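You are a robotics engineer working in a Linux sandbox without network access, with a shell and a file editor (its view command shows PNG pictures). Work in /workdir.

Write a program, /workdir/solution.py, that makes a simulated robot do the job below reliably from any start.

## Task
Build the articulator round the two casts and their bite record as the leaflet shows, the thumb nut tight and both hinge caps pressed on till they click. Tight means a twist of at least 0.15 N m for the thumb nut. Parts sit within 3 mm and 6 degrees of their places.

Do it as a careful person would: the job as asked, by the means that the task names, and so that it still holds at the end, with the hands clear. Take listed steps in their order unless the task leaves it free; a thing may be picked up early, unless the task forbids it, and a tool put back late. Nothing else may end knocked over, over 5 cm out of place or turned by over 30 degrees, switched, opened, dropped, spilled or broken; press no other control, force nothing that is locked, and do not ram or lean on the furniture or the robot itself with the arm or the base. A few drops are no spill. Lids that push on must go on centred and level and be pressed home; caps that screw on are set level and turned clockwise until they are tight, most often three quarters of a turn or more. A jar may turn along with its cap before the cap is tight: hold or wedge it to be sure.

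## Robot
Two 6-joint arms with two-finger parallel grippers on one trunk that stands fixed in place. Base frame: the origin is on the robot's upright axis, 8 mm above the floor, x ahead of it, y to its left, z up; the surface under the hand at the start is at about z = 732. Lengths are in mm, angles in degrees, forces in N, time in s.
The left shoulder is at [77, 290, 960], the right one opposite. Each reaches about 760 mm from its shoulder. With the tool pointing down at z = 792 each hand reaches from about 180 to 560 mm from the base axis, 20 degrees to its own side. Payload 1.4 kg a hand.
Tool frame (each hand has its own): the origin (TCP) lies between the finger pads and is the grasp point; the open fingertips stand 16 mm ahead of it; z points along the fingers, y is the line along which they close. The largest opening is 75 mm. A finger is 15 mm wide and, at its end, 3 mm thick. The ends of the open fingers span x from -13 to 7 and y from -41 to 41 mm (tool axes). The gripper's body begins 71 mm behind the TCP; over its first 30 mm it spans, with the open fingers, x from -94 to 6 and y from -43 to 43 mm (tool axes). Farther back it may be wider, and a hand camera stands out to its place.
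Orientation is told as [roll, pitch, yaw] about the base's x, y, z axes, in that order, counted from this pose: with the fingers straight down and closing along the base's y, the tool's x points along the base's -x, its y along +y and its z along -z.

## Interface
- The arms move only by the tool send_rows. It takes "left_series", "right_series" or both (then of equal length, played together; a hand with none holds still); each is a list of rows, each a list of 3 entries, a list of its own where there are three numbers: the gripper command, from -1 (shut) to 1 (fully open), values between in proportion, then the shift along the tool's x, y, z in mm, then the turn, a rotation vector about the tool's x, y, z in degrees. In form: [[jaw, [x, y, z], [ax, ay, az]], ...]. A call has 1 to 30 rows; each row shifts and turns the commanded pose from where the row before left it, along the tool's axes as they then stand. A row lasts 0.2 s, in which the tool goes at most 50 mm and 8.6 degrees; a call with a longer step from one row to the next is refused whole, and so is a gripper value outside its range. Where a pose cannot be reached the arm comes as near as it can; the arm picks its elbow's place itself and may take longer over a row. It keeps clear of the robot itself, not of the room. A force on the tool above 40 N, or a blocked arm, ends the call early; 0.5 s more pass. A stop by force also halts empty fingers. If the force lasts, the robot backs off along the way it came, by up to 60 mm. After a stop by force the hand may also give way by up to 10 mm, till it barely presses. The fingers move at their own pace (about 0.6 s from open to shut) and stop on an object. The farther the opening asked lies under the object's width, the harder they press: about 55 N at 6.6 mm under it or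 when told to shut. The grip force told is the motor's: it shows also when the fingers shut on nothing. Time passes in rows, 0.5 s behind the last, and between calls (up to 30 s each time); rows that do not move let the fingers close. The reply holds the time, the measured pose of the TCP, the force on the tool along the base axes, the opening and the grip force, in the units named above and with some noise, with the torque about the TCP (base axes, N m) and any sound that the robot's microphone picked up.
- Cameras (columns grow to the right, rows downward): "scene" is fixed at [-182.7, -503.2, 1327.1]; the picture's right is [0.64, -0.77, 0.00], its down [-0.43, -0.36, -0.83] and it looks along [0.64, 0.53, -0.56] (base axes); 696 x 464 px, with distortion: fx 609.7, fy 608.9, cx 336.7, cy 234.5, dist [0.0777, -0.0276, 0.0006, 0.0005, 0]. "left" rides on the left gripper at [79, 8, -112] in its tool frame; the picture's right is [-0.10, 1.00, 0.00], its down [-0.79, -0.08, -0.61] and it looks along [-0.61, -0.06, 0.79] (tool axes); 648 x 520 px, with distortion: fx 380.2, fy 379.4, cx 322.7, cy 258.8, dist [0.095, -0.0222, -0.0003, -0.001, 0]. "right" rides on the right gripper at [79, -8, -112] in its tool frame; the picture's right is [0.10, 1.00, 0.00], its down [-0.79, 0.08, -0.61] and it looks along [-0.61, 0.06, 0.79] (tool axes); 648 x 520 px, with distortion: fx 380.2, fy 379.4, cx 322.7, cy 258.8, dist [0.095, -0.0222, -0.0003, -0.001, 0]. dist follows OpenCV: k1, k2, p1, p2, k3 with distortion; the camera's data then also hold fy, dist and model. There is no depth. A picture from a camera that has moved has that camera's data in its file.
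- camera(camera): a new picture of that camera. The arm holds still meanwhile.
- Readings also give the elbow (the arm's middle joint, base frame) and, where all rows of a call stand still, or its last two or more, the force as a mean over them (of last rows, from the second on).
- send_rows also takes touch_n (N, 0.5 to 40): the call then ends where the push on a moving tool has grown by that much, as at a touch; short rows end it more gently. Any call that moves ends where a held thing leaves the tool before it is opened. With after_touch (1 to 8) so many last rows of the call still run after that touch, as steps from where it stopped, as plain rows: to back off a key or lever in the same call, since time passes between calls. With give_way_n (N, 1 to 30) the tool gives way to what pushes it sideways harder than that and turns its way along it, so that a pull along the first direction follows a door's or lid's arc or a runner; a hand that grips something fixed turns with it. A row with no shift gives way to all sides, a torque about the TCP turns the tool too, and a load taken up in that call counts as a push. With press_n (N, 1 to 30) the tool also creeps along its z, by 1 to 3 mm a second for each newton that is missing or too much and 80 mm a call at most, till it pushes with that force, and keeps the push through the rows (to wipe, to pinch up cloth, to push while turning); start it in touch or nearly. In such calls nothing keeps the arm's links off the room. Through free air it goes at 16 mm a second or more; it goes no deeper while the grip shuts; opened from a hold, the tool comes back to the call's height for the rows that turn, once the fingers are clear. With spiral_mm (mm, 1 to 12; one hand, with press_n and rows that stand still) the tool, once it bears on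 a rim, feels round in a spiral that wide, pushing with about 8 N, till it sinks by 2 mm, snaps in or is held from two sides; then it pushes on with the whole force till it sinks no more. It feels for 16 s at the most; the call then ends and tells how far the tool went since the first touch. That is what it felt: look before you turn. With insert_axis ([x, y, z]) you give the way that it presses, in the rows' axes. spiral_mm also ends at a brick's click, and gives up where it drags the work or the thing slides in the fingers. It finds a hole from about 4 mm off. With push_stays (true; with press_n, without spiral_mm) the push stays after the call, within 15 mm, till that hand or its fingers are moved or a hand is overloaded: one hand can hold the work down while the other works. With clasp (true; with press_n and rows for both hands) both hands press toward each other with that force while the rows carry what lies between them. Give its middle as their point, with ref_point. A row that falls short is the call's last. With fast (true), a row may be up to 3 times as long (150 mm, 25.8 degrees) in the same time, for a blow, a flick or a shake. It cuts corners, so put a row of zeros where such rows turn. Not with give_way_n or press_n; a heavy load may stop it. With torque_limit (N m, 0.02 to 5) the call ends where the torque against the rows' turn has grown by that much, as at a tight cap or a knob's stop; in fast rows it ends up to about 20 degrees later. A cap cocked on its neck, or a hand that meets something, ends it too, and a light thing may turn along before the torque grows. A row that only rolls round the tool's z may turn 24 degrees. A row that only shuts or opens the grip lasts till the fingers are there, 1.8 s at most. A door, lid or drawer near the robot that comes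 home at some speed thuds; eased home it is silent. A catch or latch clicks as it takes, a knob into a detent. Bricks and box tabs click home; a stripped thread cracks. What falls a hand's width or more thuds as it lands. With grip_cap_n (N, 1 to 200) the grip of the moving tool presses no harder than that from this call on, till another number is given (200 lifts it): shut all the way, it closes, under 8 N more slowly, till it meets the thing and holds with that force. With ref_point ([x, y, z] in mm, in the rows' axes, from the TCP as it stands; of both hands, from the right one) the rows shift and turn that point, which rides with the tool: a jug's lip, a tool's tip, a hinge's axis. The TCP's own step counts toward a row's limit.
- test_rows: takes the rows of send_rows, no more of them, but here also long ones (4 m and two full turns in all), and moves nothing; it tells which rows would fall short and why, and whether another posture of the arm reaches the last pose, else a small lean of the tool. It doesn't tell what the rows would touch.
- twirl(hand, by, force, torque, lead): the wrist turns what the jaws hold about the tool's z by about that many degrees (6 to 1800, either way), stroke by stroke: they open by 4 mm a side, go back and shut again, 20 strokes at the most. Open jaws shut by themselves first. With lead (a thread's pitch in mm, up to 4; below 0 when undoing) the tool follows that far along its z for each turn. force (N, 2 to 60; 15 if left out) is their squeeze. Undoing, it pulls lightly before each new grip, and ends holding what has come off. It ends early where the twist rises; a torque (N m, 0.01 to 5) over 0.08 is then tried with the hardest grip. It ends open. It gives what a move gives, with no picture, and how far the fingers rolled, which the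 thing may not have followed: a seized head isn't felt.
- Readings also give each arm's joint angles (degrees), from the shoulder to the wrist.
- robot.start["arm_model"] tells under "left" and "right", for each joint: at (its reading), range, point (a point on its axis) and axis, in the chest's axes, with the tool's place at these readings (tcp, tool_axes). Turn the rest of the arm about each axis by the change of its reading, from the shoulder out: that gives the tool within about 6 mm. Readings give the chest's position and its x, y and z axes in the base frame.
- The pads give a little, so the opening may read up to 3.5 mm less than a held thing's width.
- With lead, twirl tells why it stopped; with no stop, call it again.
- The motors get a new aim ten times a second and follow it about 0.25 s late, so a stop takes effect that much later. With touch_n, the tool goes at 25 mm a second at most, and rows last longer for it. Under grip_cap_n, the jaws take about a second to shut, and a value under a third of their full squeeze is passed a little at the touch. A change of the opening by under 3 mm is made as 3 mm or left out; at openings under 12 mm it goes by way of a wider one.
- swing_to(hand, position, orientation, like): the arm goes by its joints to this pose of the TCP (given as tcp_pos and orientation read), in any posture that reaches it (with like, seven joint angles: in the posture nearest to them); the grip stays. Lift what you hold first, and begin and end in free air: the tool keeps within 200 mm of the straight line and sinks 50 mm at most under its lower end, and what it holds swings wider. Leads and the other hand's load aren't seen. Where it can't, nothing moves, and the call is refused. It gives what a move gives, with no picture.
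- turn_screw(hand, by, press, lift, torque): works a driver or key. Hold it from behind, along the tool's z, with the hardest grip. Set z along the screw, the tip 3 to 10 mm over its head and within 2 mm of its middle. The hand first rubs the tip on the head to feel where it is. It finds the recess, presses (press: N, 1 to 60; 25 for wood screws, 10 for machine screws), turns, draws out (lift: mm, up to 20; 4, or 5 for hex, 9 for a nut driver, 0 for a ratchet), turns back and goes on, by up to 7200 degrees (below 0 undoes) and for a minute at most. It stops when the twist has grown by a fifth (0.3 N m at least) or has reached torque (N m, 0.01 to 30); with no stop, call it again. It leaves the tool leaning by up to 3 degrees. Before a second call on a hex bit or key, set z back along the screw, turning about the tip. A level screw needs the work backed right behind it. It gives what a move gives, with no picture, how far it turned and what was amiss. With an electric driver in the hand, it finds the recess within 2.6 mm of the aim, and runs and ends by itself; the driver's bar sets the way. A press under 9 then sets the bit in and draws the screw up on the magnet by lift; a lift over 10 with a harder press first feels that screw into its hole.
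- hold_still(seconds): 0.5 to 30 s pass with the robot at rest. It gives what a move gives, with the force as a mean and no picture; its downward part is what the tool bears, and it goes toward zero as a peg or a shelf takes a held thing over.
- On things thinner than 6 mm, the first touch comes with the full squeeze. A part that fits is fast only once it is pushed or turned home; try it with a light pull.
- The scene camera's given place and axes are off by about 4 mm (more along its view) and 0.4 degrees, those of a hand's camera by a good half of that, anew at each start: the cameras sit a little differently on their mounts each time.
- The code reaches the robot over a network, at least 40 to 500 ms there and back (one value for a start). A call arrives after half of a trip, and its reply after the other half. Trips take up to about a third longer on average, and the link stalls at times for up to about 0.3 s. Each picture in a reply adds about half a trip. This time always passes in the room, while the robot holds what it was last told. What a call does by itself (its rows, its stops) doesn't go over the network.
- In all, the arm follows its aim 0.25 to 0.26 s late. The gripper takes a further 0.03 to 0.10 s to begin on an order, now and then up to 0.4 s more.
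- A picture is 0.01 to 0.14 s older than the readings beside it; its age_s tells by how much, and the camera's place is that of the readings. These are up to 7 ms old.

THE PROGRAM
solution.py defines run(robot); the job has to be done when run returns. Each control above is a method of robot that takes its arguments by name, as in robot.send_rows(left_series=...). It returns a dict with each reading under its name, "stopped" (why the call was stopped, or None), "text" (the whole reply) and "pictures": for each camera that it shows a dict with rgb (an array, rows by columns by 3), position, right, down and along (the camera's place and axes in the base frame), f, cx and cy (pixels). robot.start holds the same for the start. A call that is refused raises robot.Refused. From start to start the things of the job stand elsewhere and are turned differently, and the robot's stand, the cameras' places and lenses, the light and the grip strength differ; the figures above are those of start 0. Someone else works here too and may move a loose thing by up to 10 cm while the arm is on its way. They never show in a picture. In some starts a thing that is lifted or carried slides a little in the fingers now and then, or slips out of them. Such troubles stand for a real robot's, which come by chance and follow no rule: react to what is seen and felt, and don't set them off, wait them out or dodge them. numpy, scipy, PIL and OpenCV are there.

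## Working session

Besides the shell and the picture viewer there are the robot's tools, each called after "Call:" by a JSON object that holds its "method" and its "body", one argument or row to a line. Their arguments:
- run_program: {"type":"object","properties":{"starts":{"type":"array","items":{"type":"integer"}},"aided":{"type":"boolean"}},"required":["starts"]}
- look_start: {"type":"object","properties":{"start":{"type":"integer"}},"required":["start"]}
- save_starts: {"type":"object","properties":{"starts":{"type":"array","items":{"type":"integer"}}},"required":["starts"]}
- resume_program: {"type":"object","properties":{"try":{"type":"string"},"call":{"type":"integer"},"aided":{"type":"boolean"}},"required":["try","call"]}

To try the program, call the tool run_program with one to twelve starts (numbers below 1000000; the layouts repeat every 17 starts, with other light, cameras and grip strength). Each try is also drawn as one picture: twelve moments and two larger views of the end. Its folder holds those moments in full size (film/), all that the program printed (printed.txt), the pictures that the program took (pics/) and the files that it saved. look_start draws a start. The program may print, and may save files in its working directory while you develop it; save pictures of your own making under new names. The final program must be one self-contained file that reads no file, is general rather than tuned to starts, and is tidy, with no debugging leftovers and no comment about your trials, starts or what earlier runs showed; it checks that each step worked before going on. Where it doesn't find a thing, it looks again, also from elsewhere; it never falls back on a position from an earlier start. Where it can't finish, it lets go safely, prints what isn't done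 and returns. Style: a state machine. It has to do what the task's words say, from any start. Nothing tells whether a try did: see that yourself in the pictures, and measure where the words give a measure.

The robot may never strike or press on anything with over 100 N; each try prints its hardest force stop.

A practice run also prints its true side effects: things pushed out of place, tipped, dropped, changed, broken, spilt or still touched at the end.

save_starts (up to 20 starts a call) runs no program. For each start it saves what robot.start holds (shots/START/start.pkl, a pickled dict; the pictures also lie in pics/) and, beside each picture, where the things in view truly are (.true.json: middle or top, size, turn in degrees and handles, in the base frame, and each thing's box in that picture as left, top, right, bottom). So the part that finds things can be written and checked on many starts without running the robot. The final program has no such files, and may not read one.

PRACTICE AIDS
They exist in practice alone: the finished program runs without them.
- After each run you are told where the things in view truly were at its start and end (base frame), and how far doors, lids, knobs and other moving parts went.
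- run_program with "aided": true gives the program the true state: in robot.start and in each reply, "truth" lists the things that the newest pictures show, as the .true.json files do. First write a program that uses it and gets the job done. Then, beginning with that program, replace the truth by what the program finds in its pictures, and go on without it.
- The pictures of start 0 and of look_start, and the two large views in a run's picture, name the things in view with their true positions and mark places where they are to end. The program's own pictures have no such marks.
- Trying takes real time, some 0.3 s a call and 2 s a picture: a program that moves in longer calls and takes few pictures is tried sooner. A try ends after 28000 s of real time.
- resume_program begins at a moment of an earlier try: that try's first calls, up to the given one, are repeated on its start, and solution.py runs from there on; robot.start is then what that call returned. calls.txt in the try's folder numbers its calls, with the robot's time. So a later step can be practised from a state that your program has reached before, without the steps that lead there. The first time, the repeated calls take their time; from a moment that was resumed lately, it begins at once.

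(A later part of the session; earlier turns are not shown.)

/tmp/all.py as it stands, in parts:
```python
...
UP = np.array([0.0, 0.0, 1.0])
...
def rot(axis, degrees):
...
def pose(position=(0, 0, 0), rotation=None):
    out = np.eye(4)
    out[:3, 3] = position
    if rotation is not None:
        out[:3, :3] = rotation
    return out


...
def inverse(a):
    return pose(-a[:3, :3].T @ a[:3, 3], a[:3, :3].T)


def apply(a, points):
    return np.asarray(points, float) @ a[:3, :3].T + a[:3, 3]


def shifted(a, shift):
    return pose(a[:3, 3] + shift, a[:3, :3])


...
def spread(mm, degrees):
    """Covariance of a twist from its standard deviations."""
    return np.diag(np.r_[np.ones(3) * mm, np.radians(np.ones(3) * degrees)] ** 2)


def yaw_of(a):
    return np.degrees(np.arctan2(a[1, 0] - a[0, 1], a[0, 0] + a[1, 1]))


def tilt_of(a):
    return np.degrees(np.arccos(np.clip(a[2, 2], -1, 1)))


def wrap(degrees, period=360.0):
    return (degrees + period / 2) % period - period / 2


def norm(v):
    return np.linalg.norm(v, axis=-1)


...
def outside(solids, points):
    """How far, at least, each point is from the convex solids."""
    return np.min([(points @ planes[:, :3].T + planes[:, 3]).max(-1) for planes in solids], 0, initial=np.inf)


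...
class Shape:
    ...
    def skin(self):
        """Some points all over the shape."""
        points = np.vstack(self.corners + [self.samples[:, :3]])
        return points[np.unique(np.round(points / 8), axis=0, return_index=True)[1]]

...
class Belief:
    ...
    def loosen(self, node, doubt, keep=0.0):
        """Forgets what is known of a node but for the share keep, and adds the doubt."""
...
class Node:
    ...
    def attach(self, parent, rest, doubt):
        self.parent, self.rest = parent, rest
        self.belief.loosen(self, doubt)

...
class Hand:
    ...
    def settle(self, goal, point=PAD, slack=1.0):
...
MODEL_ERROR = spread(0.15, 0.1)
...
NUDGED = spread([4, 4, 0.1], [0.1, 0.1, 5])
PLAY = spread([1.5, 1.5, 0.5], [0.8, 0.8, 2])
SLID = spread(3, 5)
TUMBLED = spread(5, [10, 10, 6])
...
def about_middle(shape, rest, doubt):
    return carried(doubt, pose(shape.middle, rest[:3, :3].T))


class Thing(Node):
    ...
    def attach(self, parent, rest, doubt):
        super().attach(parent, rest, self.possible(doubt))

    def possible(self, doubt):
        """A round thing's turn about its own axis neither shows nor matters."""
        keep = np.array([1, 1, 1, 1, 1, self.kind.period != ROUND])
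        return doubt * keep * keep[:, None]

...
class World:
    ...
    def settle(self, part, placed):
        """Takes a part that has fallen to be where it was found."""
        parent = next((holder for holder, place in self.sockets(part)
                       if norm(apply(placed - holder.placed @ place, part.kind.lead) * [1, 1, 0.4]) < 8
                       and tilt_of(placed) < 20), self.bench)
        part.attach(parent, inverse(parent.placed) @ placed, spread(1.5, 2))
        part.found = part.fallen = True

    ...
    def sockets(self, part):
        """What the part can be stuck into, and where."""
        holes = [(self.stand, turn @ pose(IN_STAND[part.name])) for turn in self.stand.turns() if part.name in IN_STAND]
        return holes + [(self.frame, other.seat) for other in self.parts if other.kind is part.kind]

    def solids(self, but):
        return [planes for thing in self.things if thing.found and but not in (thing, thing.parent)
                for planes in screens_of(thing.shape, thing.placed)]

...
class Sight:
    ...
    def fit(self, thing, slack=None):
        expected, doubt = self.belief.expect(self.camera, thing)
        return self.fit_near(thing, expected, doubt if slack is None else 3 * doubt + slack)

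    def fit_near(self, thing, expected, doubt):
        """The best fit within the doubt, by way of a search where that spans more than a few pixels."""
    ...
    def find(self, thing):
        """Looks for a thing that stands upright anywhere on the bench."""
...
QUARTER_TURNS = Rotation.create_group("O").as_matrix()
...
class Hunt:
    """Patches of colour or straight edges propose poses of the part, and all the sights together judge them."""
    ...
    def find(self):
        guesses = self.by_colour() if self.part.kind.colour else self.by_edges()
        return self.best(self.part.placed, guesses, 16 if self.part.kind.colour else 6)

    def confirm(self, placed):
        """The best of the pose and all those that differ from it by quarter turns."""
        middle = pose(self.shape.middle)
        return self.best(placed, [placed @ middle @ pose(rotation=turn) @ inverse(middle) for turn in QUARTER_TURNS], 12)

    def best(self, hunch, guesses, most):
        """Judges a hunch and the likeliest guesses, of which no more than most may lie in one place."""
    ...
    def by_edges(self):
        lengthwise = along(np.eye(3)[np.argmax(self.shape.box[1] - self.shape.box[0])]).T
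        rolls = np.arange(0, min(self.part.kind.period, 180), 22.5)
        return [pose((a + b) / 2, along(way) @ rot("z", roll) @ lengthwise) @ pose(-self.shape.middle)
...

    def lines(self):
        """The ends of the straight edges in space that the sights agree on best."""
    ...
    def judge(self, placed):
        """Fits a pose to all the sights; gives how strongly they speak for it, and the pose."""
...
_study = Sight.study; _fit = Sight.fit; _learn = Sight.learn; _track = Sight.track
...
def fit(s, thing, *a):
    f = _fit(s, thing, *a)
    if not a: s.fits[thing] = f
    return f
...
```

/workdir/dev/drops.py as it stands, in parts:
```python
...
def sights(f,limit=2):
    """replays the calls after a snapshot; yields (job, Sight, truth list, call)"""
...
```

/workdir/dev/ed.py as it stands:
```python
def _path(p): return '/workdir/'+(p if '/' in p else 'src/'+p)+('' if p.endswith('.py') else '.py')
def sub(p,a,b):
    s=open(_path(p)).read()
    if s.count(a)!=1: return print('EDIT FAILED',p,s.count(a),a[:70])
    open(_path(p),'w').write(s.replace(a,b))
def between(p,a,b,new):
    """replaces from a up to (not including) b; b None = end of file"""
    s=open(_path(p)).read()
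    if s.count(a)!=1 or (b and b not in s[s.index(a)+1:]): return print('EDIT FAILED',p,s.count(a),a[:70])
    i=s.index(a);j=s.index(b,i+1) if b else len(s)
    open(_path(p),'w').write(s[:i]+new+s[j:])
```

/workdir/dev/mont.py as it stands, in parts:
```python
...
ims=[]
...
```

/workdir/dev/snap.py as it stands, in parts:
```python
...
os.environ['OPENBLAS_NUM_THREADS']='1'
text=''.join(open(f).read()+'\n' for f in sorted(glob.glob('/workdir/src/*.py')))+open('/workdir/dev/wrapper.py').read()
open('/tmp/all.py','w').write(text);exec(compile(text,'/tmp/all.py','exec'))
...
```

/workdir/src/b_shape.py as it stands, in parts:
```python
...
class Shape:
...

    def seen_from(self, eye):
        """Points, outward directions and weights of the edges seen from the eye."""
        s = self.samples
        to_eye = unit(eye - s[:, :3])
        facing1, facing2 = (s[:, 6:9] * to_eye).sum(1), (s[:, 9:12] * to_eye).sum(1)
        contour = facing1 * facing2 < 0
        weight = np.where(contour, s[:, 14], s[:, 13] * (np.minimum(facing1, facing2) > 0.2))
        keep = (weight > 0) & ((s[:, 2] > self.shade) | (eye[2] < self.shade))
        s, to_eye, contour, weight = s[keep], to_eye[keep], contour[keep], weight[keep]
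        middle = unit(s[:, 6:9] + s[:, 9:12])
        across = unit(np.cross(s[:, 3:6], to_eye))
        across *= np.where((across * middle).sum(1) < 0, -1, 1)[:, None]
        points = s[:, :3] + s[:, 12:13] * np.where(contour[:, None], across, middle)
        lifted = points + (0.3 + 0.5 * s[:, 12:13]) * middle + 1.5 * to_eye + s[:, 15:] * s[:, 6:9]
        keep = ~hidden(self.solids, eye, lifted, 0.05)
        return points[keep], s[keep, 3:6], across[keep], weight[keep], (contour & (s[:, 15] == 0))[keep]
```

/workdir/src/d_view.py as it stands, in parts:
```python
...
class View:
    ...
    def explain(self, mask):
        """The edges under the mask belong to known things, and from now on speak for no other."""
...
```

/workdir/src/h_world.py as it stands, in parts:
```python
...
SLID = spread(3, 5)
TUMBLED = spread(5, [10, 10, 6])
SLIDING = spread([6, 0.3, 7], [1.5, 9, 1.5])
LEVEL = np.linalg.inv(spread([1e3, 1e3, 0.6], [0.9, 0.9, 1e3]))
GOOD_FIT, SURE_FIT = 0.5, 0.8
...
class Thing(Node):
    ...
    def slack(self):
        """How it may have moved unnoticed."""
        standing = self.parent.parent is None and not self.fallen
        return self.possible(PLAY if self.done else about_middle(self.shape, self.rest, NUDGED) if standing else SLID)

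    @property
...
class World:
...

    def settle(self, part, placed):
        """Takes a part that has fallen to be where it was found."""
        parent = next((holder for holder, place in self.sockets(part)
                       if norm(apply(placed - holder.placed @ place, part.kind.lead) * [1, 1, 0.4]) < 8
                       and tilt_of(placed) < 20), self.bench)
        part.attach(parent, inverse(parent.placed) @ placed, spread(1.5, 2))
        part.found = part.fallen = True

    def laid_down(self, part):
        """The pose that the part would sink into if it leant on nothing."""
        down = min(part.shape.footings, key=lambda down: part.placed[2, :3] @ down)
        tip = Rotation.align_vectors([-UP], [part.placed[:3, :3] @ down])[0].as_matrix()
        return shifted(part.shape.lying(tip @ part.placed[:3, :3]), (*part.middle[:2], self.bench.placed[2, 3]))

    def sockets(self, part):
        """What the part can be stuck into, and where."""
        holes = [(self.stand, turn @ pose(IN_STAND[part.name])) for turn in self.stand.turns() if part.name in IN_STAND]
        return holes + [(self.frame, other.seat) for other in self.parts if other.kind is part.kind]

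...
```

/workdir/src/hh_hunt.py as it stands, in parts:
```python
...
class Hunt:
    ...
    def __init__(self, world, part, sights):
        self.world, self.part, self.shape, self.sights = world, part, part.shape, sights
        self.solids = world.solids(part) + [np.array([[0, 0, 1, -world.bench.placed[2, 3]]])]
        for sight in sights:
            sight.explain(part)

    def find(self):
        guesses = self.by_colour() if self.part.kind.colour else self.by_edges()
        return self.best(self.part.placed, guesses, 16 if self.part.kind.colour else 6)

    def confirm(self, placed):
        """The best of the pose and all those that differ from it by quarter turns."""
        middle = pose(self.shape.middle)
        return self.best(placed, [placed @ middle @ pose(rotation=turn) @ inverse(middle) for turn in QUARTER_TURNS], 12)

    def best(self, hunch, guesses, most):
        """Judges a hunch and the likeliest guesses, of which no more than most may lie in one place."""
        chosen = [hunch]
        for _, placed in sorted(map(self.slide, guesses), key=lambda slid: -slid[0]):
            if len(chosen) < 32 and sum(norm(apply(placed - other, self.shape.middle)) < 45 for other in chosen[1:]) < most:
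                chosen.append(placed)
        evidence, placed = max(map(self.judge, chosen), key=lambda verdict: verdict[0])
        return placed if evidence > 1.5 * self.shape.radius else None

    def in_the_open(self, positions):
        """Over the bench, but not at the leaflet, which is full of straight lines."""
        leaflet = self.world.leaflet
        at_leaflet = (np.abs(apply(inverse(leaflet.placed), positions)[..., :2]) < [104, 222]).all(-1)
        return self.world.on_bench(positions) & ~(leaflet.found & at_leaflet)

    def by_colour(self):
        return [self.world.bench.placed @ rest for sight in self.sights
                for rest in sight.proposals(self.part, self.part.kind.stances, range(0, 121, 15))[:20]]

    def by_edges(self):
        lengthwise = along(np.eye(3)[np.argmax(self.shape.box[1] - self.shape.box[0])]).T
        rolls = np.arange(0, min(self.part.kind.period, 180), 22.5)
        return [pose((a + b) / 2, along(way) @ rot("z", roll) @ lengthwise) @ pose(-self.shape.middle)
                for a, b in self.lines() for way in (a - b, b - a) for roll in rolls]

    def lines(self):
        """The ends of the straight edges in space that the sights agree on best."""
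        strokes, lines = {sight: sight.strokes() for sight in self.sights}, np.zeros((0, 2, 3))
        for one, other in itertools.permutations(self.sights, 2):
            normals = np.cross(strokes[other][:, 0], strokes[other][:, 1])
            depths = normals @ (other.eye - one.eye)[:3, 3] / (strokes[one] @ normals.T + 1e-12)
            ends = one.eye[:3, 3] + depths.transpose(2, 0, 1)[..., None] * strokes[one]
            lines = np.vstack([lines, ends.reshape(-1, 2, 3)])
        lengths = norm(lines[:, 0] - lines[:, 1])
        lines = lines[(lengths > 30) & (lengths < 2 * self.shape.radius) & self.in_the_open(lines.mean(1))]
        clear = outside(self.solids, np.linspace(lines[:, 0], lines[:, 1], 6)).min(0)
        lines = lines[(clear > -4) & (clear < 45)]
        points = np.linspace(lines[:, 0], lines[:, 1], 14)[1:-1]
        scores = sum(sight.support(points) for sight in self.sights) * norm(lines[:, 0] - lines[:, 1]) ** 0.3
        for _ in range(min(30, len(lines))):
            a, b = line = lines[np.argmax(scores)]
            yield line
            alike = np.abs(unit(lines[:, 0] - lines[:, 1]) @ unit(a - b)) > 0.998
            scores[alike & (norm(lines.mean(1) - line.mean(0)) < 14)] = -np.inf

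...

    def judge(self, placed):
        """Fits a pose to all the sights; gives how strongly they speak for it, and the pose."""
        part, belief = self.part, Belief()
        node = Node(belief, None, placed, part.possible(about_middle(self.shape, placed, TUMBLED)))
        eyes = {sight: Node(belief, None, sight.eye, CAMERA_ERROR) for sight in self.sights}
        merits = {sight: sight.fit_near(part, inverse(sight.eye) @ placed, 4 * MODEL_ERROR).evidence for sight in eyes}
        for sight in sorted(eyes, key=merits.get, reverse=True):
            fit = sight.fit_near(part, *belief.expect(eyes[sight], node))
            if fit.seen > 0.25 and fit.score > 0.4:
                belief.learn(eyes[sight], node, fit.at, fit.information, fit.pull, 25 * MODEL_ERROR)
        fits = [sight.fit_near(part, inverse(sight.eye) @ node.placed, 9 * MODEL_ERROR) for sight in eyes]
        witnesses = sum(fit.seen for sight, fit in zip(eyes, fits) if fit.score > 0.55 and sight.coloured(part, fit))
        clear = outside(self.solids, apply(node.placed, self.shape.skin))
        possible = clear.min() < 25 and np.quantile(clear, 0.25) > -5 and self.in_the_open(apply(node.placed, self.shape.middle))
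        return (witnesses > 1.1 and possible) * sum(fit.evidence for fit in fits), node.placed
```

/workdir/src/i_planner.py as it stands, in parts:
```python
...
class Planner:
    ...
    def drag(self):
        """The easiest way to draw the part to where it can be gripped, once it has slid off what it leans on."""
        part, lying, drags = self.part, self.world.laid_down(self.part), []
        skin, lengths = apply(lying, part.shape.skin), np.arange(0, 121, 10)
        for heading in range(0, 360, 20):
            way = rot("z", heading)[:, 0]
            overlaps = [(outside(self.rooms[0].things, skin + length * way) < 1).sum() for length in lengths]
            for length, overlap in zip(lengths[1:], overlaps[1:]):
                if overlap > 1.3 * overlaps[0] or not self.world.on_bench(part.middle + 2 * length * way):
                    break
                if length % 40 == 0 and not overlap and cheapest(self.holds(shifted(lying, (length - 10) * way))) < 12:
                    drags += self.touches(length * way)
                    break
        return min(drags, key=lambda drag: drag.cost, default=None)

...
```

```bash
cd /workdir && cp /tmp/h0.txt /tmp/base0.txt; cp /tmp/h1.txt /tmp/base1.txt; cat > /tmp/e1.py <<'EOF'
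from ed import *
between('h_world','    def settle(self, part, placed):','    def sockets(self, part):','''    def settle(self, part, placed):
        """Takes a part that has fallen to be where it was found."""
        if part.kind.reversible and tilt_of(placed) > 90:
            placed = placed @ pose(part.shape.middle, rot("x", 180)) @ pose(-part.shape.middle)
        parent = next((holder for holder, place in self.sockets(part)
                       if norm(apply(placed - holder.placed @ place, part.kind.lead) * [1, 1, 0.4]) < 8
                       and tilt_of(placed) < 20), self.bench)
        part.found = part.fallen = True
        part.attach(parent, inverse(parent.placed) @ placed, spread(0.7, 1))
        self.belief.loosen(part, part.slack / 6, 1.0)

    def laid_down(self, shape, placed):
        return self.bench.placed @ shape.laid_down(inverse(self.bench.placed) @ placed)

''')
sub('h_world','''        standing = self.parent.parent is None and not self.fallen
        return self.possible(PLAY if self.done else about_middle(self.shape, self.rest, NUDGED) if standing else SLID)
''','''        steady = self.parent.parent is None and not self.leaning
        return self.possible(PLAY if self.done else about_middle(self.shape, self.rest, NUDGED) if steady else SLID)

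    @property
    def leaning(self):
        return self.fallen and norm(apply(self.rest - self.shape.laid_down(self.rest), self.shape.skin)).max() > 2.5
''')
sub('b_shape','''    def seen_from(self, eye):''','''    def laid_down(self, at):
        """The pose that the shape would sink into on a level top if it leant on nothing."""
        down = min(self.footings, key=lambda down: at[2, :3] @ down)
        tip = Rotation.align_vectors([-UP], [at[:3, :3] @ down])[0].as_matrix()
        return shifted(self.lying(tip @ at[:3, :3]), apply(at, self.middle) * [1, 1, 0])

    def seen_from(self, eye):''')
sub('i_planner','self.world.laid_down(self.part), []','self.world.laid_down(self.part.shape, self.part.placed), []')
sub('h_world','TUMBLED = spread(5, [10, 10, 6])\n','TUMBLED = spread(5, [10, 10, 6])\nLYING = spread([5, 5, 0.5], [1, 1, 6])\n')
sub('hh_hunt','''        evidence, placed = max(map(self.judge, chosen), key=lambda verdict: verdict[0])
''','''        verdicts = [self.judge(placed, TUMBLED) for placed in chosen if self.clearances(placed).min() < 25]
        lying = [self.world.laid_down(self.shape, placed) for placed in chosen]
        verdicts += [self.judge(placed, LYING) for placed in lying if self.clearances(placed).min() > -5]
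        evidence, placed = max(verdicts, key=lambda verdict: verdict[0], default=(0, None))
''')
sub('hh_hunt','''    def in_the_open(self, positions):''','''    def clearances(self, placed):
        return outside(self.solids, apply(placed, self.shape.skin))

    def in_the_open(self, positions):''')
sub('hh_hunt','''        self.solids = world.solids(part) + [np.array([[0, 0, 1, -world.bench.placed[2, 3]]])]
''','''        self.solids, self.floor = world.solids(part), world.bench.placed[2, 3]
''')
sub('hh_hunt','''        clear = outside(self.solids, np.linspace(lines[:, 0], lines[:, 1], 6)).min(0)
''','''        clear = outside([*self.solids, np.array([[*UP, -self.floor]])], np.linspace(lines[:, 0], lines[:, 1], 6)).min(0)
''')
sub('hh_hunt','def judge(self, placed):','def judge(self, placed, doubt):')
sub('hh_hunt','about_middle(self.shape, placed, TUMBLED)','about_middle(self.shape, placed, doubt)')
between('hh_hunt','        clear = outside(self.solids, apply(node.placed, self.shape.skin))',None,'''        clear, skin = self.clearances(node.placed), apply(node.placed, self.shape.skin)
        borne = (doubt is LYING or clear.min() < 12) and self.in_the_open(skin.mean(0))
        sunk = skin[:, 2].min() < self.floor - 4.5 or np.quantile(clear, 0.25) < -5
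        return (witnesses > 1.1 and borne and not sunk) * sum(fit.evidence for fit in fits), node.placed
''')
EOF
dev/py /tmp/e1.py; (dev/py hunt2.py 0/2 043 > /tmp/h0.txt 2>&1 & dev/py hunt2.py 1/2 043 > /tmp/h1.txt 2>&1; wait); sort /tmp/h0.txt /tmp/h1.txt
```

```text
043_51_0087_mplat OK  t5 [-0.  0.  1.] dt1 low16.2 18s
043_51_0198_breco OK  t23 [-1.  0.  1.] dt0 low0.1 24s
043_51_0306_lpost OK  t68 [ 0. -0. -1.] dt1 low-1.3 35s
043_51_0344_lpost OK  t69 [-0. -1. -1.] dt1 low-1.3 38s
043_51_0726_aarm OK  t0 [ 1.  1. -1.] dt1 low-2.7 73s
043_51_1099_lcap OK  t0 [-1. -1.  1.] dt1 low-1.9 18s
043_52_0088_mplat OK  t0 [4. 1. 0.] dt0 low-0.5 30s
043_52_0157_lcast OK  t0 [ 4.  1. -1.] dt0 low-0.7 44s
043_52_0298_lpost OK  t90 [2. 1. 0.] dt0 low-0.5 47s
043_52_0383_rpost BAD t90 [-4. -4.  0.] dt0 low-0.5 40s
043_52_0439_rpost OK  t90 [-2.  1.  0.] dt0 low-0.5 28s
043_52_0661_aarm OK  t9 [2. 2. 0.] dt0 low-1.1 69s
043_52_1072_lcap OK  t90 [-3. -1.  0.] dt1 low-0.8 16s
043_52_1239_rcap OK  t90 [-4. -0.  0.] dt0 low-0.1 11s
043_55_0056_itabl OK  t50 [ 2. -0.  0.] dt0 low-0.9 15s
043_55_0233_mplat BAD t0 [ 5.  1. -1.] dt0 low-1.1 11s
043_55_0328_breco OK  t0 [3. 2. 0.] dt0 low-1.1 27s
043_55_0487_breco OK  t0 [ 3.  0. -1.] dt0 low-2.3 21s
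043_55_0572_ucast BAD t138 False 8s
043_55_0872_rpost OK  t90 [-0. -0.  1.] dt1 low-1.3 23s
043_55_0908_rpost BAD t90 False 13s
043_55_0944_rpost OK  t90 [-0. -0.  1.] dt1 low-1.7 20s
043_55_0979_rpost BAD t90 False 15s
043_57_0054_itabl OK  t0 [2. 2. 1.] dt0 low-0.1 11s
043_57_0120_mplat OK  t11 [1. 0. 1.] dt0 low12.6 22s
043_57_0190_lcast OK  t0 [ 2.  1. -1.] dt0 low-1.3 20s
043_57_0228_lcast OK  t90 [2. 3. 0.] dt0 low-0.7 20s
043_57_0341_breco BAD t180 False 3s
043_57_0494_breco BAD t180 False 3s
043_57_0647_breco BAD t180 False 3s
043_58_0059_itabl OK  t50 [0. 1. 1.] dt0 low-0.0 22s
043_58_0230_ucast OK  t137 [1. 1. 1.] dt0 low-0.4 15s
043_58_0291_ucast OK  t90 [2. 1. 0.] dt1 low-1.3 18s
043_58_0317_ucast OK  t90 [ 1.  0. -0.] dt0 low-1.1 20s
043_58_0436_lpost OK  t90 [1. 1. 0.] dt0 low-1.1 44s
043_58_0566_aarm OK  t0 [1. 0. 1.] dt0 low-1.4 58s
043_58_1045_rcap OK  t0 [-1. -0. -0.] dt1 low-1.6 14s
043_60_0125_lcast OK  t0 [-3. -0.  0.] dt1 low-0.4 18s
043_60_0189_breco OK  t0 [-4.  0.  1.] dt0 low0.3 11s
043_60_0454_tnut OK  t90 [ 1.  0. -1.] dt0 low-0.1 15s
043_60_1394_rcap OK  t0 [ 2.  0. -1.] dt0 low-1.4 9s
043_60_1503_ipin OK  t6 [ 0. -1. -0.] dt0 low19.7 26s
```

```bash
cd /workdir && cat src/d_view.py; cat > /tmp/t1.py <<'EOF'
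from drops import *
import snap
f='/workdir/runs/043_start55/s0872_search.pkl'
S=[];at=None
for j,s,truth,n in sights(f,20):
    p=j.part;p.fallen=True;p.found=False;s.fits={};s.learned={};snap._study(s);S.append(s);w=j.world;s.n=n
    if len(S)==4: at=Hunt(w,p,S).find()
    if len(S)==8: at=Hunt(w,p,S).confirm(at)
for s in S:
    s.explain(p);fit=s.fit_near(p,inverse(s.eye)@at,25*MODEL_ERROR);print(s.n,round(fit.score,2),round(fit.seen,2),int(fit.evidence),end=' | ')
H=Hunt(w,p,S[11:15]);c=apply(at,p.shape.middle)
print();print([s.n for s in H.sights],H.judge(at,LYING)[0])
print(' lines',[int(norm(l.mean(0)-c)) for l in H.lines()])
sl=sorted(map(H.slide,H.by_edges()),key=lambda x:-x[0])
print(' slid',[(i,round(s,2),int(norm(apply(a,p.shape.middle)-c)),int(wrap(yaw_of(inverse(at)@a),180)),int(tilt_of(inverse(at)@a))) for i,(s,a) in enumerate(sl)][:30])
EOF
dev/py /tmp/t1.py
```

```text
# ---------------------------------------------------------------------------
# Pictures, and fitting a shape's edges to them
# ---------------------------------------------------------------------------

HUES = {"blue": (220, 16, 0.45, 1), "yellow": (42, 12, 0.33, 0.66), "purple": (288, 24, 0.33, 1), "red": (3, 12, 0.5, 1),
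        "green": (122, 38, 0.15, 0.5), "brass": (40, 12, 0.62, 1), "wood": (29, 8, 0.38, 0.7), "ivory": (33, 20, 0.08, 0.18)}
VIVID = (2.2 * np.eye(3) - 1.2 / 3).astype(np.float32)
EDGE_VARIANCE = 4.0
CHANCE = 0.4        # how well an edge is matched where it speaks neither for a pose nor against it
SEARCH_PAD = 100


def ramp(values, zero, one):
    return np.clip((values - zero) / (one - zero), 0, 1)


def padded(image, value):
    return cv2.copyMakeBorder(image, *[SEARCH_PAD] * 4, cv2.BORDER_CONSTANT, value=value)


def edge_maps(image):
    """How clearly an edge runs through each pixel, for eight directions."""
    smooth = cv2.GaussianBlur(cv2.transform(image, VIVID), (0, 0), 0.8)
    total = np.ones((1, 3))
    dx, dy = (cv2.Sobel(smooth, cv2.CV_32F, *d) for d in ((1, 0), (0, 1)))
    xx, xy, yy = (cv2.transform(product, total) for product in (dx * dx, dx * dy, dy * dy))
    strength = xx + yy + 3 * (16 + 0.027 * cv2.transform(smooth, total)) ** 2
    cosine, sine, maps = (xx - yy) / strength, 2 * xy / strength, []
    for angle in np.arange(8) * np.pi / 4:
        aligned = np.maximum(cv2.addWeighted(cosine, np.cos(angle), sine, np.sin(angle), 0), 0)
        maps.append(padded(cv2.blur(cv2.dilate(aligned * aligned * aligned, np.ones((3, 3))), (3, 3)), 0.2))
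    return maps


def direction_bins(normals):
    return np.round(np.arctan2(normals[:, 1], normals[:, 0]) / np.pi * 8).astype(int) % 8


class View:
    """One picture. All points are in the camera's own axes."""

    def __init__(self, picture):
        self.rgb = np.ascontiguousarray(picture["rgb"])
        self.height, self.width = self.rgb.shape[:2]
        self.focal = np.array([picture["f"], picture.get("fy", picture["f"])])
        self.centre = np.array([picture["cx"], picture["cy"]])
        self.dist = np.array(picture.get("dist", np.zeros(5)), float)
        axes = np.column_stack([picture[k] for k in ("right", "down", "along")])
        self.told = pose(picture["position"], Rotation.from_matrix(axes).as_matrix())
        self.image = cv2.GaussianBlur(self.rgb.astype(np.float32), (0, 0), 0.6)
        self.colours, self.explained = {}, np.zeros(self.rgb.shape[:2], np.uint8)

    def tones(self):
        """Hue, saturation and brightness, with the bench as the neutral colour of brightness 1."""
        pixels = self.image[::6, ::6].reshape(-1, 3)
        plain = pixels[(pixels.min(1) > 0.75 * pixels.max(1)) & (pixels[:, 1] > 0.6 * np.percentile(pixels, 85))]
        bench = np.median(plain if len(plain) > 50 else pixels, 0) + 1
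        return cv2.split(cv2.cvtColor(cv2.GaussianBlur(self.image, (0, 0), 0.6) / bench, cv2.COLOR_RGB2HSV))

    def colour(self, name):
        """How well each pixel matches a colour, from 0 to 1."""
        if name not in self.colours:
            hue, saturation, brightness = self.tones
            if name == "black":
                match = ramp(brightness, 0.6, 0.4) * ramp(saturation * brightness, 0.16, 0.08)
            else:
                middle, width, least, most = HUES[name]
                match = (ramp(np.abs(wrap(hue - middle)), 1.5 * width, 0.7 * width) * ramp(brightness, 0.15, 0.3)
                         * ramp(saturation, 0.6 * least, least) * ramp(saturation, most + 0.12, most))
            if name == "ivory":
                match = np.maximum(match * ramp(brightness, 0.5, 0.7), ramp(brightness, 1.1, 1.4) * ramp(saturation, 0.35, 0.25))
            self.colours[name] = match.astype(np.float32)
        return self.colours[name]

    def edges(self):
        return edge_maps(self.image)

    def explain(self, mask):
        """The edges under the mask belong to known things, and from now on speak for no other."""
        self.explained = mask
        self.edges = [np.minimum(layer, 1 - 0.7 * padded(mask, 0), dtype=np.float32) for layer in self.edges]

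    def project(self, points):
        x, y = (points[..., i] / np.maximum(points[..., 2], 1.0) for i in (0, 1))
        k1, k2, p1, p2 = self.dist[:4]
        r2 = np.minimum(x * x + y * y, 2.0)
        gain = 1 + k1 * r2 + k2 * r2 * r2
        return np.stack([x * gain + 2 * p1 * x * y + p2 * (r2 + 2 * x * x),
                         y * gain + p1 * (r2 + 2 * y * y) + 2 * p2 * x * y], -1) * self.focal + self.centre

    def rays(self, pixels):
        flat = ((np.asarray(pixels, float) - self.centre) / self.focal).reshape(-1, 1, 2)
        flat = cv2.undistortPoints(flat, np.eye(3), self.dist).reshape(-1, 2)
        return unit(np.c_[flat, np.ones(len(flat))])

    def inside(self, pixels, margin=4):
        return ((pixels > margin) & (pixels < np.array([self.width, self.height]) - 1 - margin)).all(-1)

    def sample(self, pixels, image=None):
        image = self.image if image is None else image
        return cv2.remap(image, pixels.astype(np.float32), None, cv2.INTER_LINEAR, borderMode=cv2.BORDER_REPLICATE)


class Outline:
    """The edges of a shape as they should show in a view, and the steps of colour found across them."""

    def __init__(self, view, shape, at, screens=(), reach=6):
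        points, tangents, outward, weight, contour = shape.seen_from(inverse(at)[:3, 3])
        placed = apply(at, points)
        keep = view.inside(view.project(placed)) & (placed[:, 2] > 20)
        beside = placed + 0.008 * placed[:, 2:] * (outward @ at[:3, :3].T)
        tested = np.vstack([placed - 1.5 * unit(placed), beside - 3.5 * unit(beside)])
        keep &= ~hidden(screens, np.zeros(3), tested).reshape(2, -1).any(0)
        self.view, self.points, self.weight, self.contour = view, points[keep], weight[keep], contour[keep]
        self.seen = weight[contour & keep].sum() / weight[contour].sum()
        self.pixels = view.project(placed[keep])
        along = view.project(apply(at, self.points + 0.5 * tangents[keep])) - self.pixels
        self.normals = unit(along)[:, ::-1] * [1, -1]
        out = view.project(apply(at, self.points + 0.5 * outward[keep])) - self.pixels
        self.normals *= np.where((self.normals * out).sum(1) < 0, -1, 1)[:, None]
        self.length = norm(along) * 2 * shape.spacing
        if reach and len(self.points) > 8:
            self.find_steps(unit(along), reach, shape.colour)

    def find_steps(self, along, reach, colour):
        offsets = np.arange(-reach - 2, reach + 2.01, 0.5)
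        line = self.pixels[:, None] + offsets[:, None] * self.normals[:, None]
        profile = sum(self.view.sample(line + k * along[:, None]) for k in (-1.5, 0, 1.5)) / 3
        step = norm((profile[:, 4:] - profile[:, :-4]) @ VIVID)
        before, here, after = step[:, :-2], step[:, 1:-1], step[:, 2:]
        peak = (here >= before) & (here > after)
        where = offsets[3:-3] + 0.25 * (after - before) / np.maximum(2 * here - before - after, 1e-6)
        contrast = here / (5.0 + 0.02 * profile[:, 3:-3].mean(2))
        strength = np.where(peak, np.clip(contrast - 0.8, 0, None), 0)
        if colour:
            match = self.view.sample(line, self.view.colour(colour))
            change = np.abs(match[:, 6:] - match[:, :-6])
            strength[self.contour] *= (0.1 + 1.5 * change).clip(0, 1)[self.contour]
        best = np.argsort(-strength, 1)[:, :4]
        self.strength = np.take_along_axis(strength, best, 1)
        self.steps = np.where(self.strength > 0, np.take_along_axis(where, best, 1), 99.0)

    def misses(self, at, scale):
        """For each sample the distance in pixels to its likeliest step, and how clear that step is."""
        moved = ((self.view.project(apply(at, self.points)) - self.pixels) * self.normals).sum(1)
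        miss = self.steps - moved[:, None]
        best = np.argmax(np.sqrt(self.strength) / (1 + (miss / (1.0 + scale)) ** 2) ** 2, 1)[:, None]
        strength = np.take_along_axis(self.strength, best, 1)[:, 0]
        return np.take_along_axis(miss, best, 1)[:, 0], strength ** 2 / (strength ** 2 + 1.0)

    def slopes(self, at):
        """Pixels that each sample moves along its normal per unit twist of the shape."""
        placed = apply(at, self.points)
        here = self.view.project(placed)
        slope = np.stack([((self.view.project(placed + 0.1 * at[:3, i]) - here) * self.normals).sum(1) / 0.1
                          for i in range(3)], 1)
        return np.c_[slope, np.cross(self.points, slope)]

    def variants(self, at, doubt):
        """The pixels that the doubt spans, and poses within it that change the outline's form, not just its place."""
        root = np.linalg.cholesky(doubt)
        slopes = self.slopes(at) @ root
        warps = slopes - self.normals @ np.linalg.lstsq(self.normals, slopes, rcond=None)[0]
        _, sizes, modes = np.linalg.svd(warps / np.sqrt(len(warps)), full_matrices=False)
        counts = np.minimum(1.3 * sizes[:3], (4, 2, 1)).astype(int)
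        steps = np.array(list(itertools.product(*(np.arange(-n, n + 1) * 2 / size for n, size in zip(counts, sizes)))))
        return np.percentile(norm(slopes), 85), [at @ from_twist(root @ (step @ modes[:3])) for step in steps[norm(steps) < 2.7]]


class Fit:
    """A shape's pose in a view, from a guess and that guess's covariance (a twist in the shape's axes)."""

    def __init__(self, view, shape, guess, doubt, screens=(), reach=6, start=None):
        self.at = guess if start is None else start
        self.score = self.seen = self.support = self.merit = self.evidence = 0.0
        self.information, self.pull = np.zeros((6, 6)), np.zeros(6)
        prior = np.linalg.inv(doubt)
        scale = reach / 2
        while True:
            self.outline = outline = Outline(view, shape, self.at, screens, max(3, round(2 * scale)))
            if len(outline.points) <= 8:
                return
            slopes = outline.slopes(self.at)
            last = scale < 0.8
            for _ in range(5):
                miss, clear = outline.misses(self.at, scale)
                weight = outline.weight * clear * np.minimum(outline.length, 6) / EDGE_VARIANCE
                weight = weight / (1 + (miss / (1.5 * scale)) ** 2) ** 2
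                self.information, pull = slopes.T @ (weight[:, None] * slopes), slopes.T @ (weight * miss)
                trust = min(1.0, 1.0 / scale ** 2)
                step = np.linalg.solve(trust * self.information + prior,
                                       trust * pull - prior @ to_twist(inverse(guess) @ self.at))
                self.at = self.at @ from_twist(step)
                self.pull = pull - self.information @ step
                scale = max(0.7, scale * 0.85)
            if last:
                break
        miss, clear = outline.misses(self.at, scale)
        share = outline.weight * outline.contour
        self.seen = outline.seen
        self.support = (share * clear * (np.abs(miss) < 1.3)).sum()
        self.score = self.support / max(share.sum(), 1e-6)
        stray = to_twist(inverse(guess) @ self.at)
        matched = clear / (1 + (miss / 1.3) ** 4)
        self.merit = np.average(matched, weights=outline.weight) - 0.002 * min(stray @ prior @ stray, 50)
        telling = np.minimum(matched - CHANCE, 1 - view.sample(outline.pixels[None], view.explained)[0])
        self.evidence = telling @ (np.sqrt(outline.weight) * np.minimum(outline.length, 6))


def screens_of(shape, at):
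    """A shape's solids in the axes that its pose is given in."""
    back = inverse(at)
    return [planes @ back for planes in shape.solids]


def slide_scores(view, outline, reach, colour):
    """How well the outline matches the picture's edges and colour, slid up to reach pixels each way in steps of two."""
    def window(image, pixel):
        x, y = pixel
        return image[y - reach:y + reach + 1:2, x - reach:x + reach + 1:2]

    chosen = np.flatnonzero(outline.contour)
    chosen = chosen[::max(1, len(chosen) // 90)]
    pixels, normals, weight = outline.pixels[chosen] + SEARCH_PAD, outline.normals[chosen], outline.weight[chosen]
    on, inner, outer = (np.round(pixels + k * normals).astype(int) for k in (0, -3, 3))
    score = sum(w * window(view.edges[b], p) for w, b, p in zip(weight, direction_bins(normals), on))
    if colour:
        match = padded(view.colour(colour), 0.3)
        score = 0.5 * score + sum(w * (0.5 * window(match, a) - 0.25 * window(match, b)) for w, a, b in zip(weight, inner, outer))
    return score / weight.sum()


def search(view, shape, guesses, screens=(), reach=24, colour=None, keep=1):
    """Slides each guess over the picture; gives the best (score, pose)."""
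    shifts, found = np.arange(-reach, reach + 1, 2), []
    penalty = 0.05 * (shifts[:, None] ** 2 + shifts ** 2) / reach ** 2
    for guess in guesses:
        outline = Outline(view, shape, guess, screens, None)
        if outline.contour.sum() >= 10:
            score = slide_scores(view, outline, reach, colour) - penalty
            row, column = np.unravel_index(np.argmax(score), score.shape)
            middle = outline.pixels[outline.contour].mean(0)
            before, after = view.rays([middle, middle + [shifts[column], shifts[row]]])
            found.append((float(score[row, column]), from_twist(np.r_[0, 0, 0, np.cross(before, after)]) @ guess))
    return sorted(found, key=lambda item: -item[0])[:keep]
875 0.69 1.0 136 | 877 0.55 0.76 42 | 880 0.8 0.88 95 | 882 0.77 0.95 137 | 884 0.6 0.89 100 | 886 0.74 0.96 128 | 890 0.58 1.0 121 | 893 0.56 1.0 86 | 898 0.54 0.9 145 | 903 0.57 1.0 123 | 907 0.53 0.93 139 | 912 0.5 1.0 65 | 914 0.52 1.0 37 | 917 0.73 0.89 106 | 919 0.83 0.96 123 | 921 0.66 0.89 110 | 923 0.79 0.96 141 | 927 0.59 1.0 121 | 930 0.56 1.0 83 | 934 0.6 0.94 172 | 
[912, 914, 917, 919] 330.692427919985
 lines [15, 19, 12, 327, 378, 378, 26, 285, 242, 9, 41, 41, 389, 27, 369, 30, 18, 274, 276, 182, 362, 343, 16, 166, 258, 286, 356, 372, 268, 46]
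 slid [(0, np.float64(0.59), 8, 43, 1), (1, np.float64(0.55), 7, 43, 2), (2, np.float64(0.55), 8, 43, 0), (3, np.float64(0.54), 297, 45, 113), (4, np.float64(0.53), 8, -30, 178), (5, np.float64(0.5), 7, 43, 7), (6, np.float64(0.5), 6, 43, 0), (7, np.float64(0.49), 10, 48, 177), (8, np.float64(0.49), 8, -47, 179), (9, np.float64(0.46), 9, 26, 179), (10, np.float64(0.44), 5, 43, 0), (11, np.float64(0.42), 11, 7, 179), (12, np.float64(0.41), 8, 45, 172), (13, np.float64(0.4), 299, 71, 66), (14, np.float64(0.4), 256, -1, 45), (15, np.float64(0.39), 284, 51, 122), (16, np.float64(0.39), 292, 47, 112), (17, np.float64(0.37), 11, 43, 0), (18, np.float64(0.37), 3, -1, 1), (19, np.float64(0.37), 264, 0, 134), (20, np.float64(0.36), 298, 22, 113), (21, np.float64(0.36), 6, 76, 179), (22, np.float64(0.34), 22, 43, 1), (23, np.float64(0.32), 8, -46, 0), (24, np.float64(0.32), 2, -1, 0), (25, np.float64(0.32), 15, 20, 0), (26, np.float64(0.3), 2, -1, 0), (27, np.float64(0.3), 24, 31, 178), (28, np.float64(0.3), 264, -89, 134), (29, np.float64(0.3), 292, 46, 144)]
```

```bash
cd /workdir && cat > /tmp/e1.py <<'EOF'
from ed import *
between('hh_hunt','    def best(self, hunch, guesses, most):','    def in_the_open(self, positions):','''    def best(self, hunch, guesses, most):
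        """Judges a hunch and the likeliest guesses, of which no more than most may lie in one place."""
        chosen = []
        for _, placed in sorted(map(self.slide, guesses), key=lambda slid: -slid[0]):
            if len(chosen) < 40 and sum(norm(apply(placed - other, self.shape.middle)) < 45 for other, _ in chosen) < most:
                chosen += self.at_rest(placed)
        verdicts = itertools.starmap(self.judge, [*self.at_rest(hunch), *chosen])
        evidence, placed = max(verdicts, key=lambda verdict: verdict[0], default=(0, None))
        return placed if evidence > 1.5 * self.shape.radius else None

    def at_rest(self, placed):
        """Near the pose the part may lie on the bench alone, or lean on other things; each way has its doubt."""
        lying = self.world.laid_down(self.shape, placed)
        if norm(apply(lying - placed, self.shape.skin)).max() < 9 and self.fits_in(lying, np.inf, 7):
            yield lying, LYING
        if self.fits_in(placed, 25, 7):
            yield placed, TUMBLED

    def fits_in(self, placed, gap, overlap):
        """Whether the part would be within the gap of other things, and no deeper in them or the bench than the overlap."""
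        skin = apply(placed, self.shape.skin)
        clear = outside(self.solids, skin)
        return clear.min() < gap and min(skin[:, 2].min() - self.floor, np.quantile(clear, 0.25)) > -overlap

''')
between('hh_hunt','        clear, skin = self.clearances(node.placed)',None,'''        possible = self.fits_in(node.placed, np.inf if doubt is LYING else 12, 5) and witnesses > 1.1
        return (possible and self.in_the_open(apply(node.placed, self.shape.middle))) * sum(fit.evidence for fit in fits), node.placed
''')
sub('hh_hunt','16 if self.part.kind.colour else 6','20 if self.part.kind.colour else 8')
sub('hh_hunt','for turn in QUARTER_TURNS], 12)','for turn in QUARTER_TURNS], 14)')
EOF
dev/py /tmp/e1.py; (dev/py hunt2.py 0/2 043 > /tmp/h0.txt 2>&1 & dev/py hunt2.py 1/2 043 > /tmp/h1.txt 2>&1; wait); sort /tmp/h0.txt /tmp/h1.txt | awk '{print}' | grep -v " OK "; cat /tmp/h0.txt /tmp/h1.txt | grep -c OK;  grep -h "dt[2-9]" /tmp/h[01].txt
```

```text
043_52_0383_rpost BAD t90 [-4. -4.  0.] dt0 low-0.5 32s
043_55_0233_mplat BAD t0 [ 5.  1. -1.] dt0 low-1.1 14s
043_55_0572_ucast BAD t138 False 8s
043_57_0341_breco BAD t180 False 2s
043_57_0494_breco BAD t180 False 3s
043_57_0647_breco BAD t180 False 2s
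36
```

```bash
cd /workdir && (timeout 570 dev/py hunt2.py 0/2 028 029 > /tmp/g0.txt 2>&1 & timeout 570 dev/py hunt2.py 1/2 028 029 > /tmp/g1.txt 2>&1; wait); sort /tmp/g0.txt /tmp/g1.txt | grep -v " OK " | cut -c1-150; cat /tmp/g0.txt /tmp/g1.txt | grep -c OK;  grep -h "dt[2-9]" /tmp/g[01].txt
```

```text
                                                                ~~~~~~~~~~~^^^
                                                                ~~~~~~~~~~~^^^
                                          ^^^^^^^^^^^^^^^^^^^^^
                                          ^^^^^^^^^^^^^^^^^^^^^
    p=j.part;p.fallen=True;p.found=False;s.fits={};s.learned={};snap._study(s);S.append(s);w=j.world
    p=j.part;p.fallen=True;p.found=False;s.fits={};s.learned={};snap._study(s);S.append(s);w=j.world
    self.tell_from_twins(thing, fit.at)
    self.tell_from_twins(thing, fit.at)
    self.track(thing)
    self.track(thing)
    thing.lead_over_twins = leads = 0.8 * thing.lead_over_twins + own - np.array(others)
    thing.lead_over_twins = leads = 0.8 * thing.lead_over_twins + own - np.array(others)
    ~~~~~~~~~~^^^^^^^
    ~~~~~~~~~~^^^^^^^
    ~~~~~~~~~~~~~~~~~~~~^^^^^^^^^^^^^^^
    ~~~~~~~~~~~~~~~~~~~~^^^^^^^^^^^^^^^
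  File "/tmp/all.py", line 1288, in study
  File "/tmp/all.py", line 1288, in study
  File "/tmp/all.py", line 1339, in track
  File "/tmp/all.py", line 1339, in track
  File "/tmp/all.py", line 1345, in tell_from_twins
  File "/tmp/all.py", line 1345, in tell_from_twins
  File "/workdir/dev/hunt2.py", line 14, in <module>
  File "/workdir/dev/hunt2.py", line 14, in <module>
AttributeError: 'Thing' object has no attribute 'lead_over_twins'. Did you mean: 'lead_over_twin'?
AttributeError: 'Thing' object has no attribute 'lead_over_twins'. Did you mean: 'lead_over_twin'?
Traceback (most recent call last):
Traceback (most recent call last):
0
```

```bash
cd /workdir && cat >> dev/snap.py <<'EOF'
_load=load
def load(f):
    j=_load(f)
    for t in j.world.things:
        for k,v in dict(lead_over_twins=0.0,best_score=1.0,fallen=False).items():
            if not hasattr(t,k): setattr(t,k,v)
    return j
EOF
(timeout 570 dev/py hunt2.py 0/2 028 029 > /tmp/g0.txt 2>&1 & timeout 570 dev/py hunt2.py 1/2 028 029 > /tmp/g1.txt 2>&1; wait); sort /tmp/g0.txt /tmp/g1.txt | grep -v " OK " | cut -c1-150 | head -30; cat /tmp/g0.txt /tmp/g1.txt | grep -c OK;  grep -h "dt[2-9]" /tmp/g[01].txt
```

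```text
028_20_0537_ipin BAD t87 False 11s
028_24_0319_ucast BAD t90 False 11s
028_24_0355_ucast BAD t90 False 12s
028_24_0572_aarm BAD t75 False 53s
028_24_0588_aarm BAD t75 False 42s
028_24_0601_aarm BAD t75 False 38s
028_26_0653_lpost BAD t0 False 15s
029_21_0051_lpost BAD t90 [-10.  -3.   0.] dt0 low-1.4 28s
029_21_0108_ipin BAD t96 [ 0.  4. -6.] dt9 low-0.4 10s
029_23_0077_aarm BAD t16 False 37s
029_27_0114_ipin BAD t95 [ 4.  0. -7.] dt7 low0.2 8s
029_29_0108_ipin BAD t5 [ 6.  0. -1.] dt0 low4.5 12s
32
029_21_0108_ipin BAD t96 [ 0.  4. -6.] dt9 low-0.4 10s
029_27_0114_ipin BAD t95 [ 4.  0. -7.] dt7 low0.2 8s
```

```bash
cd /workdir && sed -i "s#glob.glob('/workdir/src/\*.py')#glob.glob('/workdir/'+os.environ.get('SRC','src')+'/*.py')#" dev/snap.py; O="only=028_20_0537 only=028_24_03 only=028_24_0572 only=028_26_0653 only=029_21_ only=029_23_0077 only=029_27_0114 only=029_29_0108"; mkdir -p /tmp/new; cp /tmp/rp/loc_02[89]* /tmp/new/; (SRC=bak/src_i dev/py hunt2.py 0/2 028 029 $O > /tmp/o0.txt 2>&1 & SRC=bak/src_i dev/py hunt2.py 1/2 028 029 $O > /tmp/o1.txt 2>&1; wait); sort /tmp/o[01].txt | cut -c1-150 | head -30; python3 dev/mont.py /tmp/m.png 2 0.9 /tmp/new/loc_029_21_0108_ipin.png /tmp/rp/loc_029_21_0108_ipin.png /tmp/new/loc_029_27_0114_ipin.png /tmp/rp/loc_029_27_0114_ipin.png /tmp/new/loc_029_21_0051_lpost.png /tmp/rp/loc_029_21_0051_lpost.png /tmp/rp/loc_029_23_0077_aarm.png /tmp/rp/loc_028_26_0653_lpost.png
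```

```text
028_20_0537_ipin BAD t87 False 11s
028_24_0319_ucast OK  t90 [1. 2. 1.] dt0 low-0.2 27s
028_24_0355_ucast OK  t90 [0. 2. 1.] dt0 low-0.1 24s
028_24_0572_aarm BAD t75 False 30s
028_26_0653_lpost BAD t0 False 13s
029_21_0051_lpost OK  t90 [ 1.  1. -3.] dt0 low-4.4 26s
029_21_0078_aarm OK  t0 [-3.  2.  1.] dt1 low0.1 53s
029_21_0108_ipin OK  t96 [-2.  1.  1.] dt1 low0.2 12s
029_21_0136_rpost OK  t71 [-1. -0. -1.] dt0 low-1.6 22s
029_23_0077_aarm OK  t16 [ 1. -1. -1.] dt0 low-0.7 51s
029_27_0114_ipin OK  t95 [ 1. -1. -4.] dt4 low1.0 9s
029_29_0108_ipin BAD t5 [ 6.  0. -1.] dt0 low4.5 11s
```

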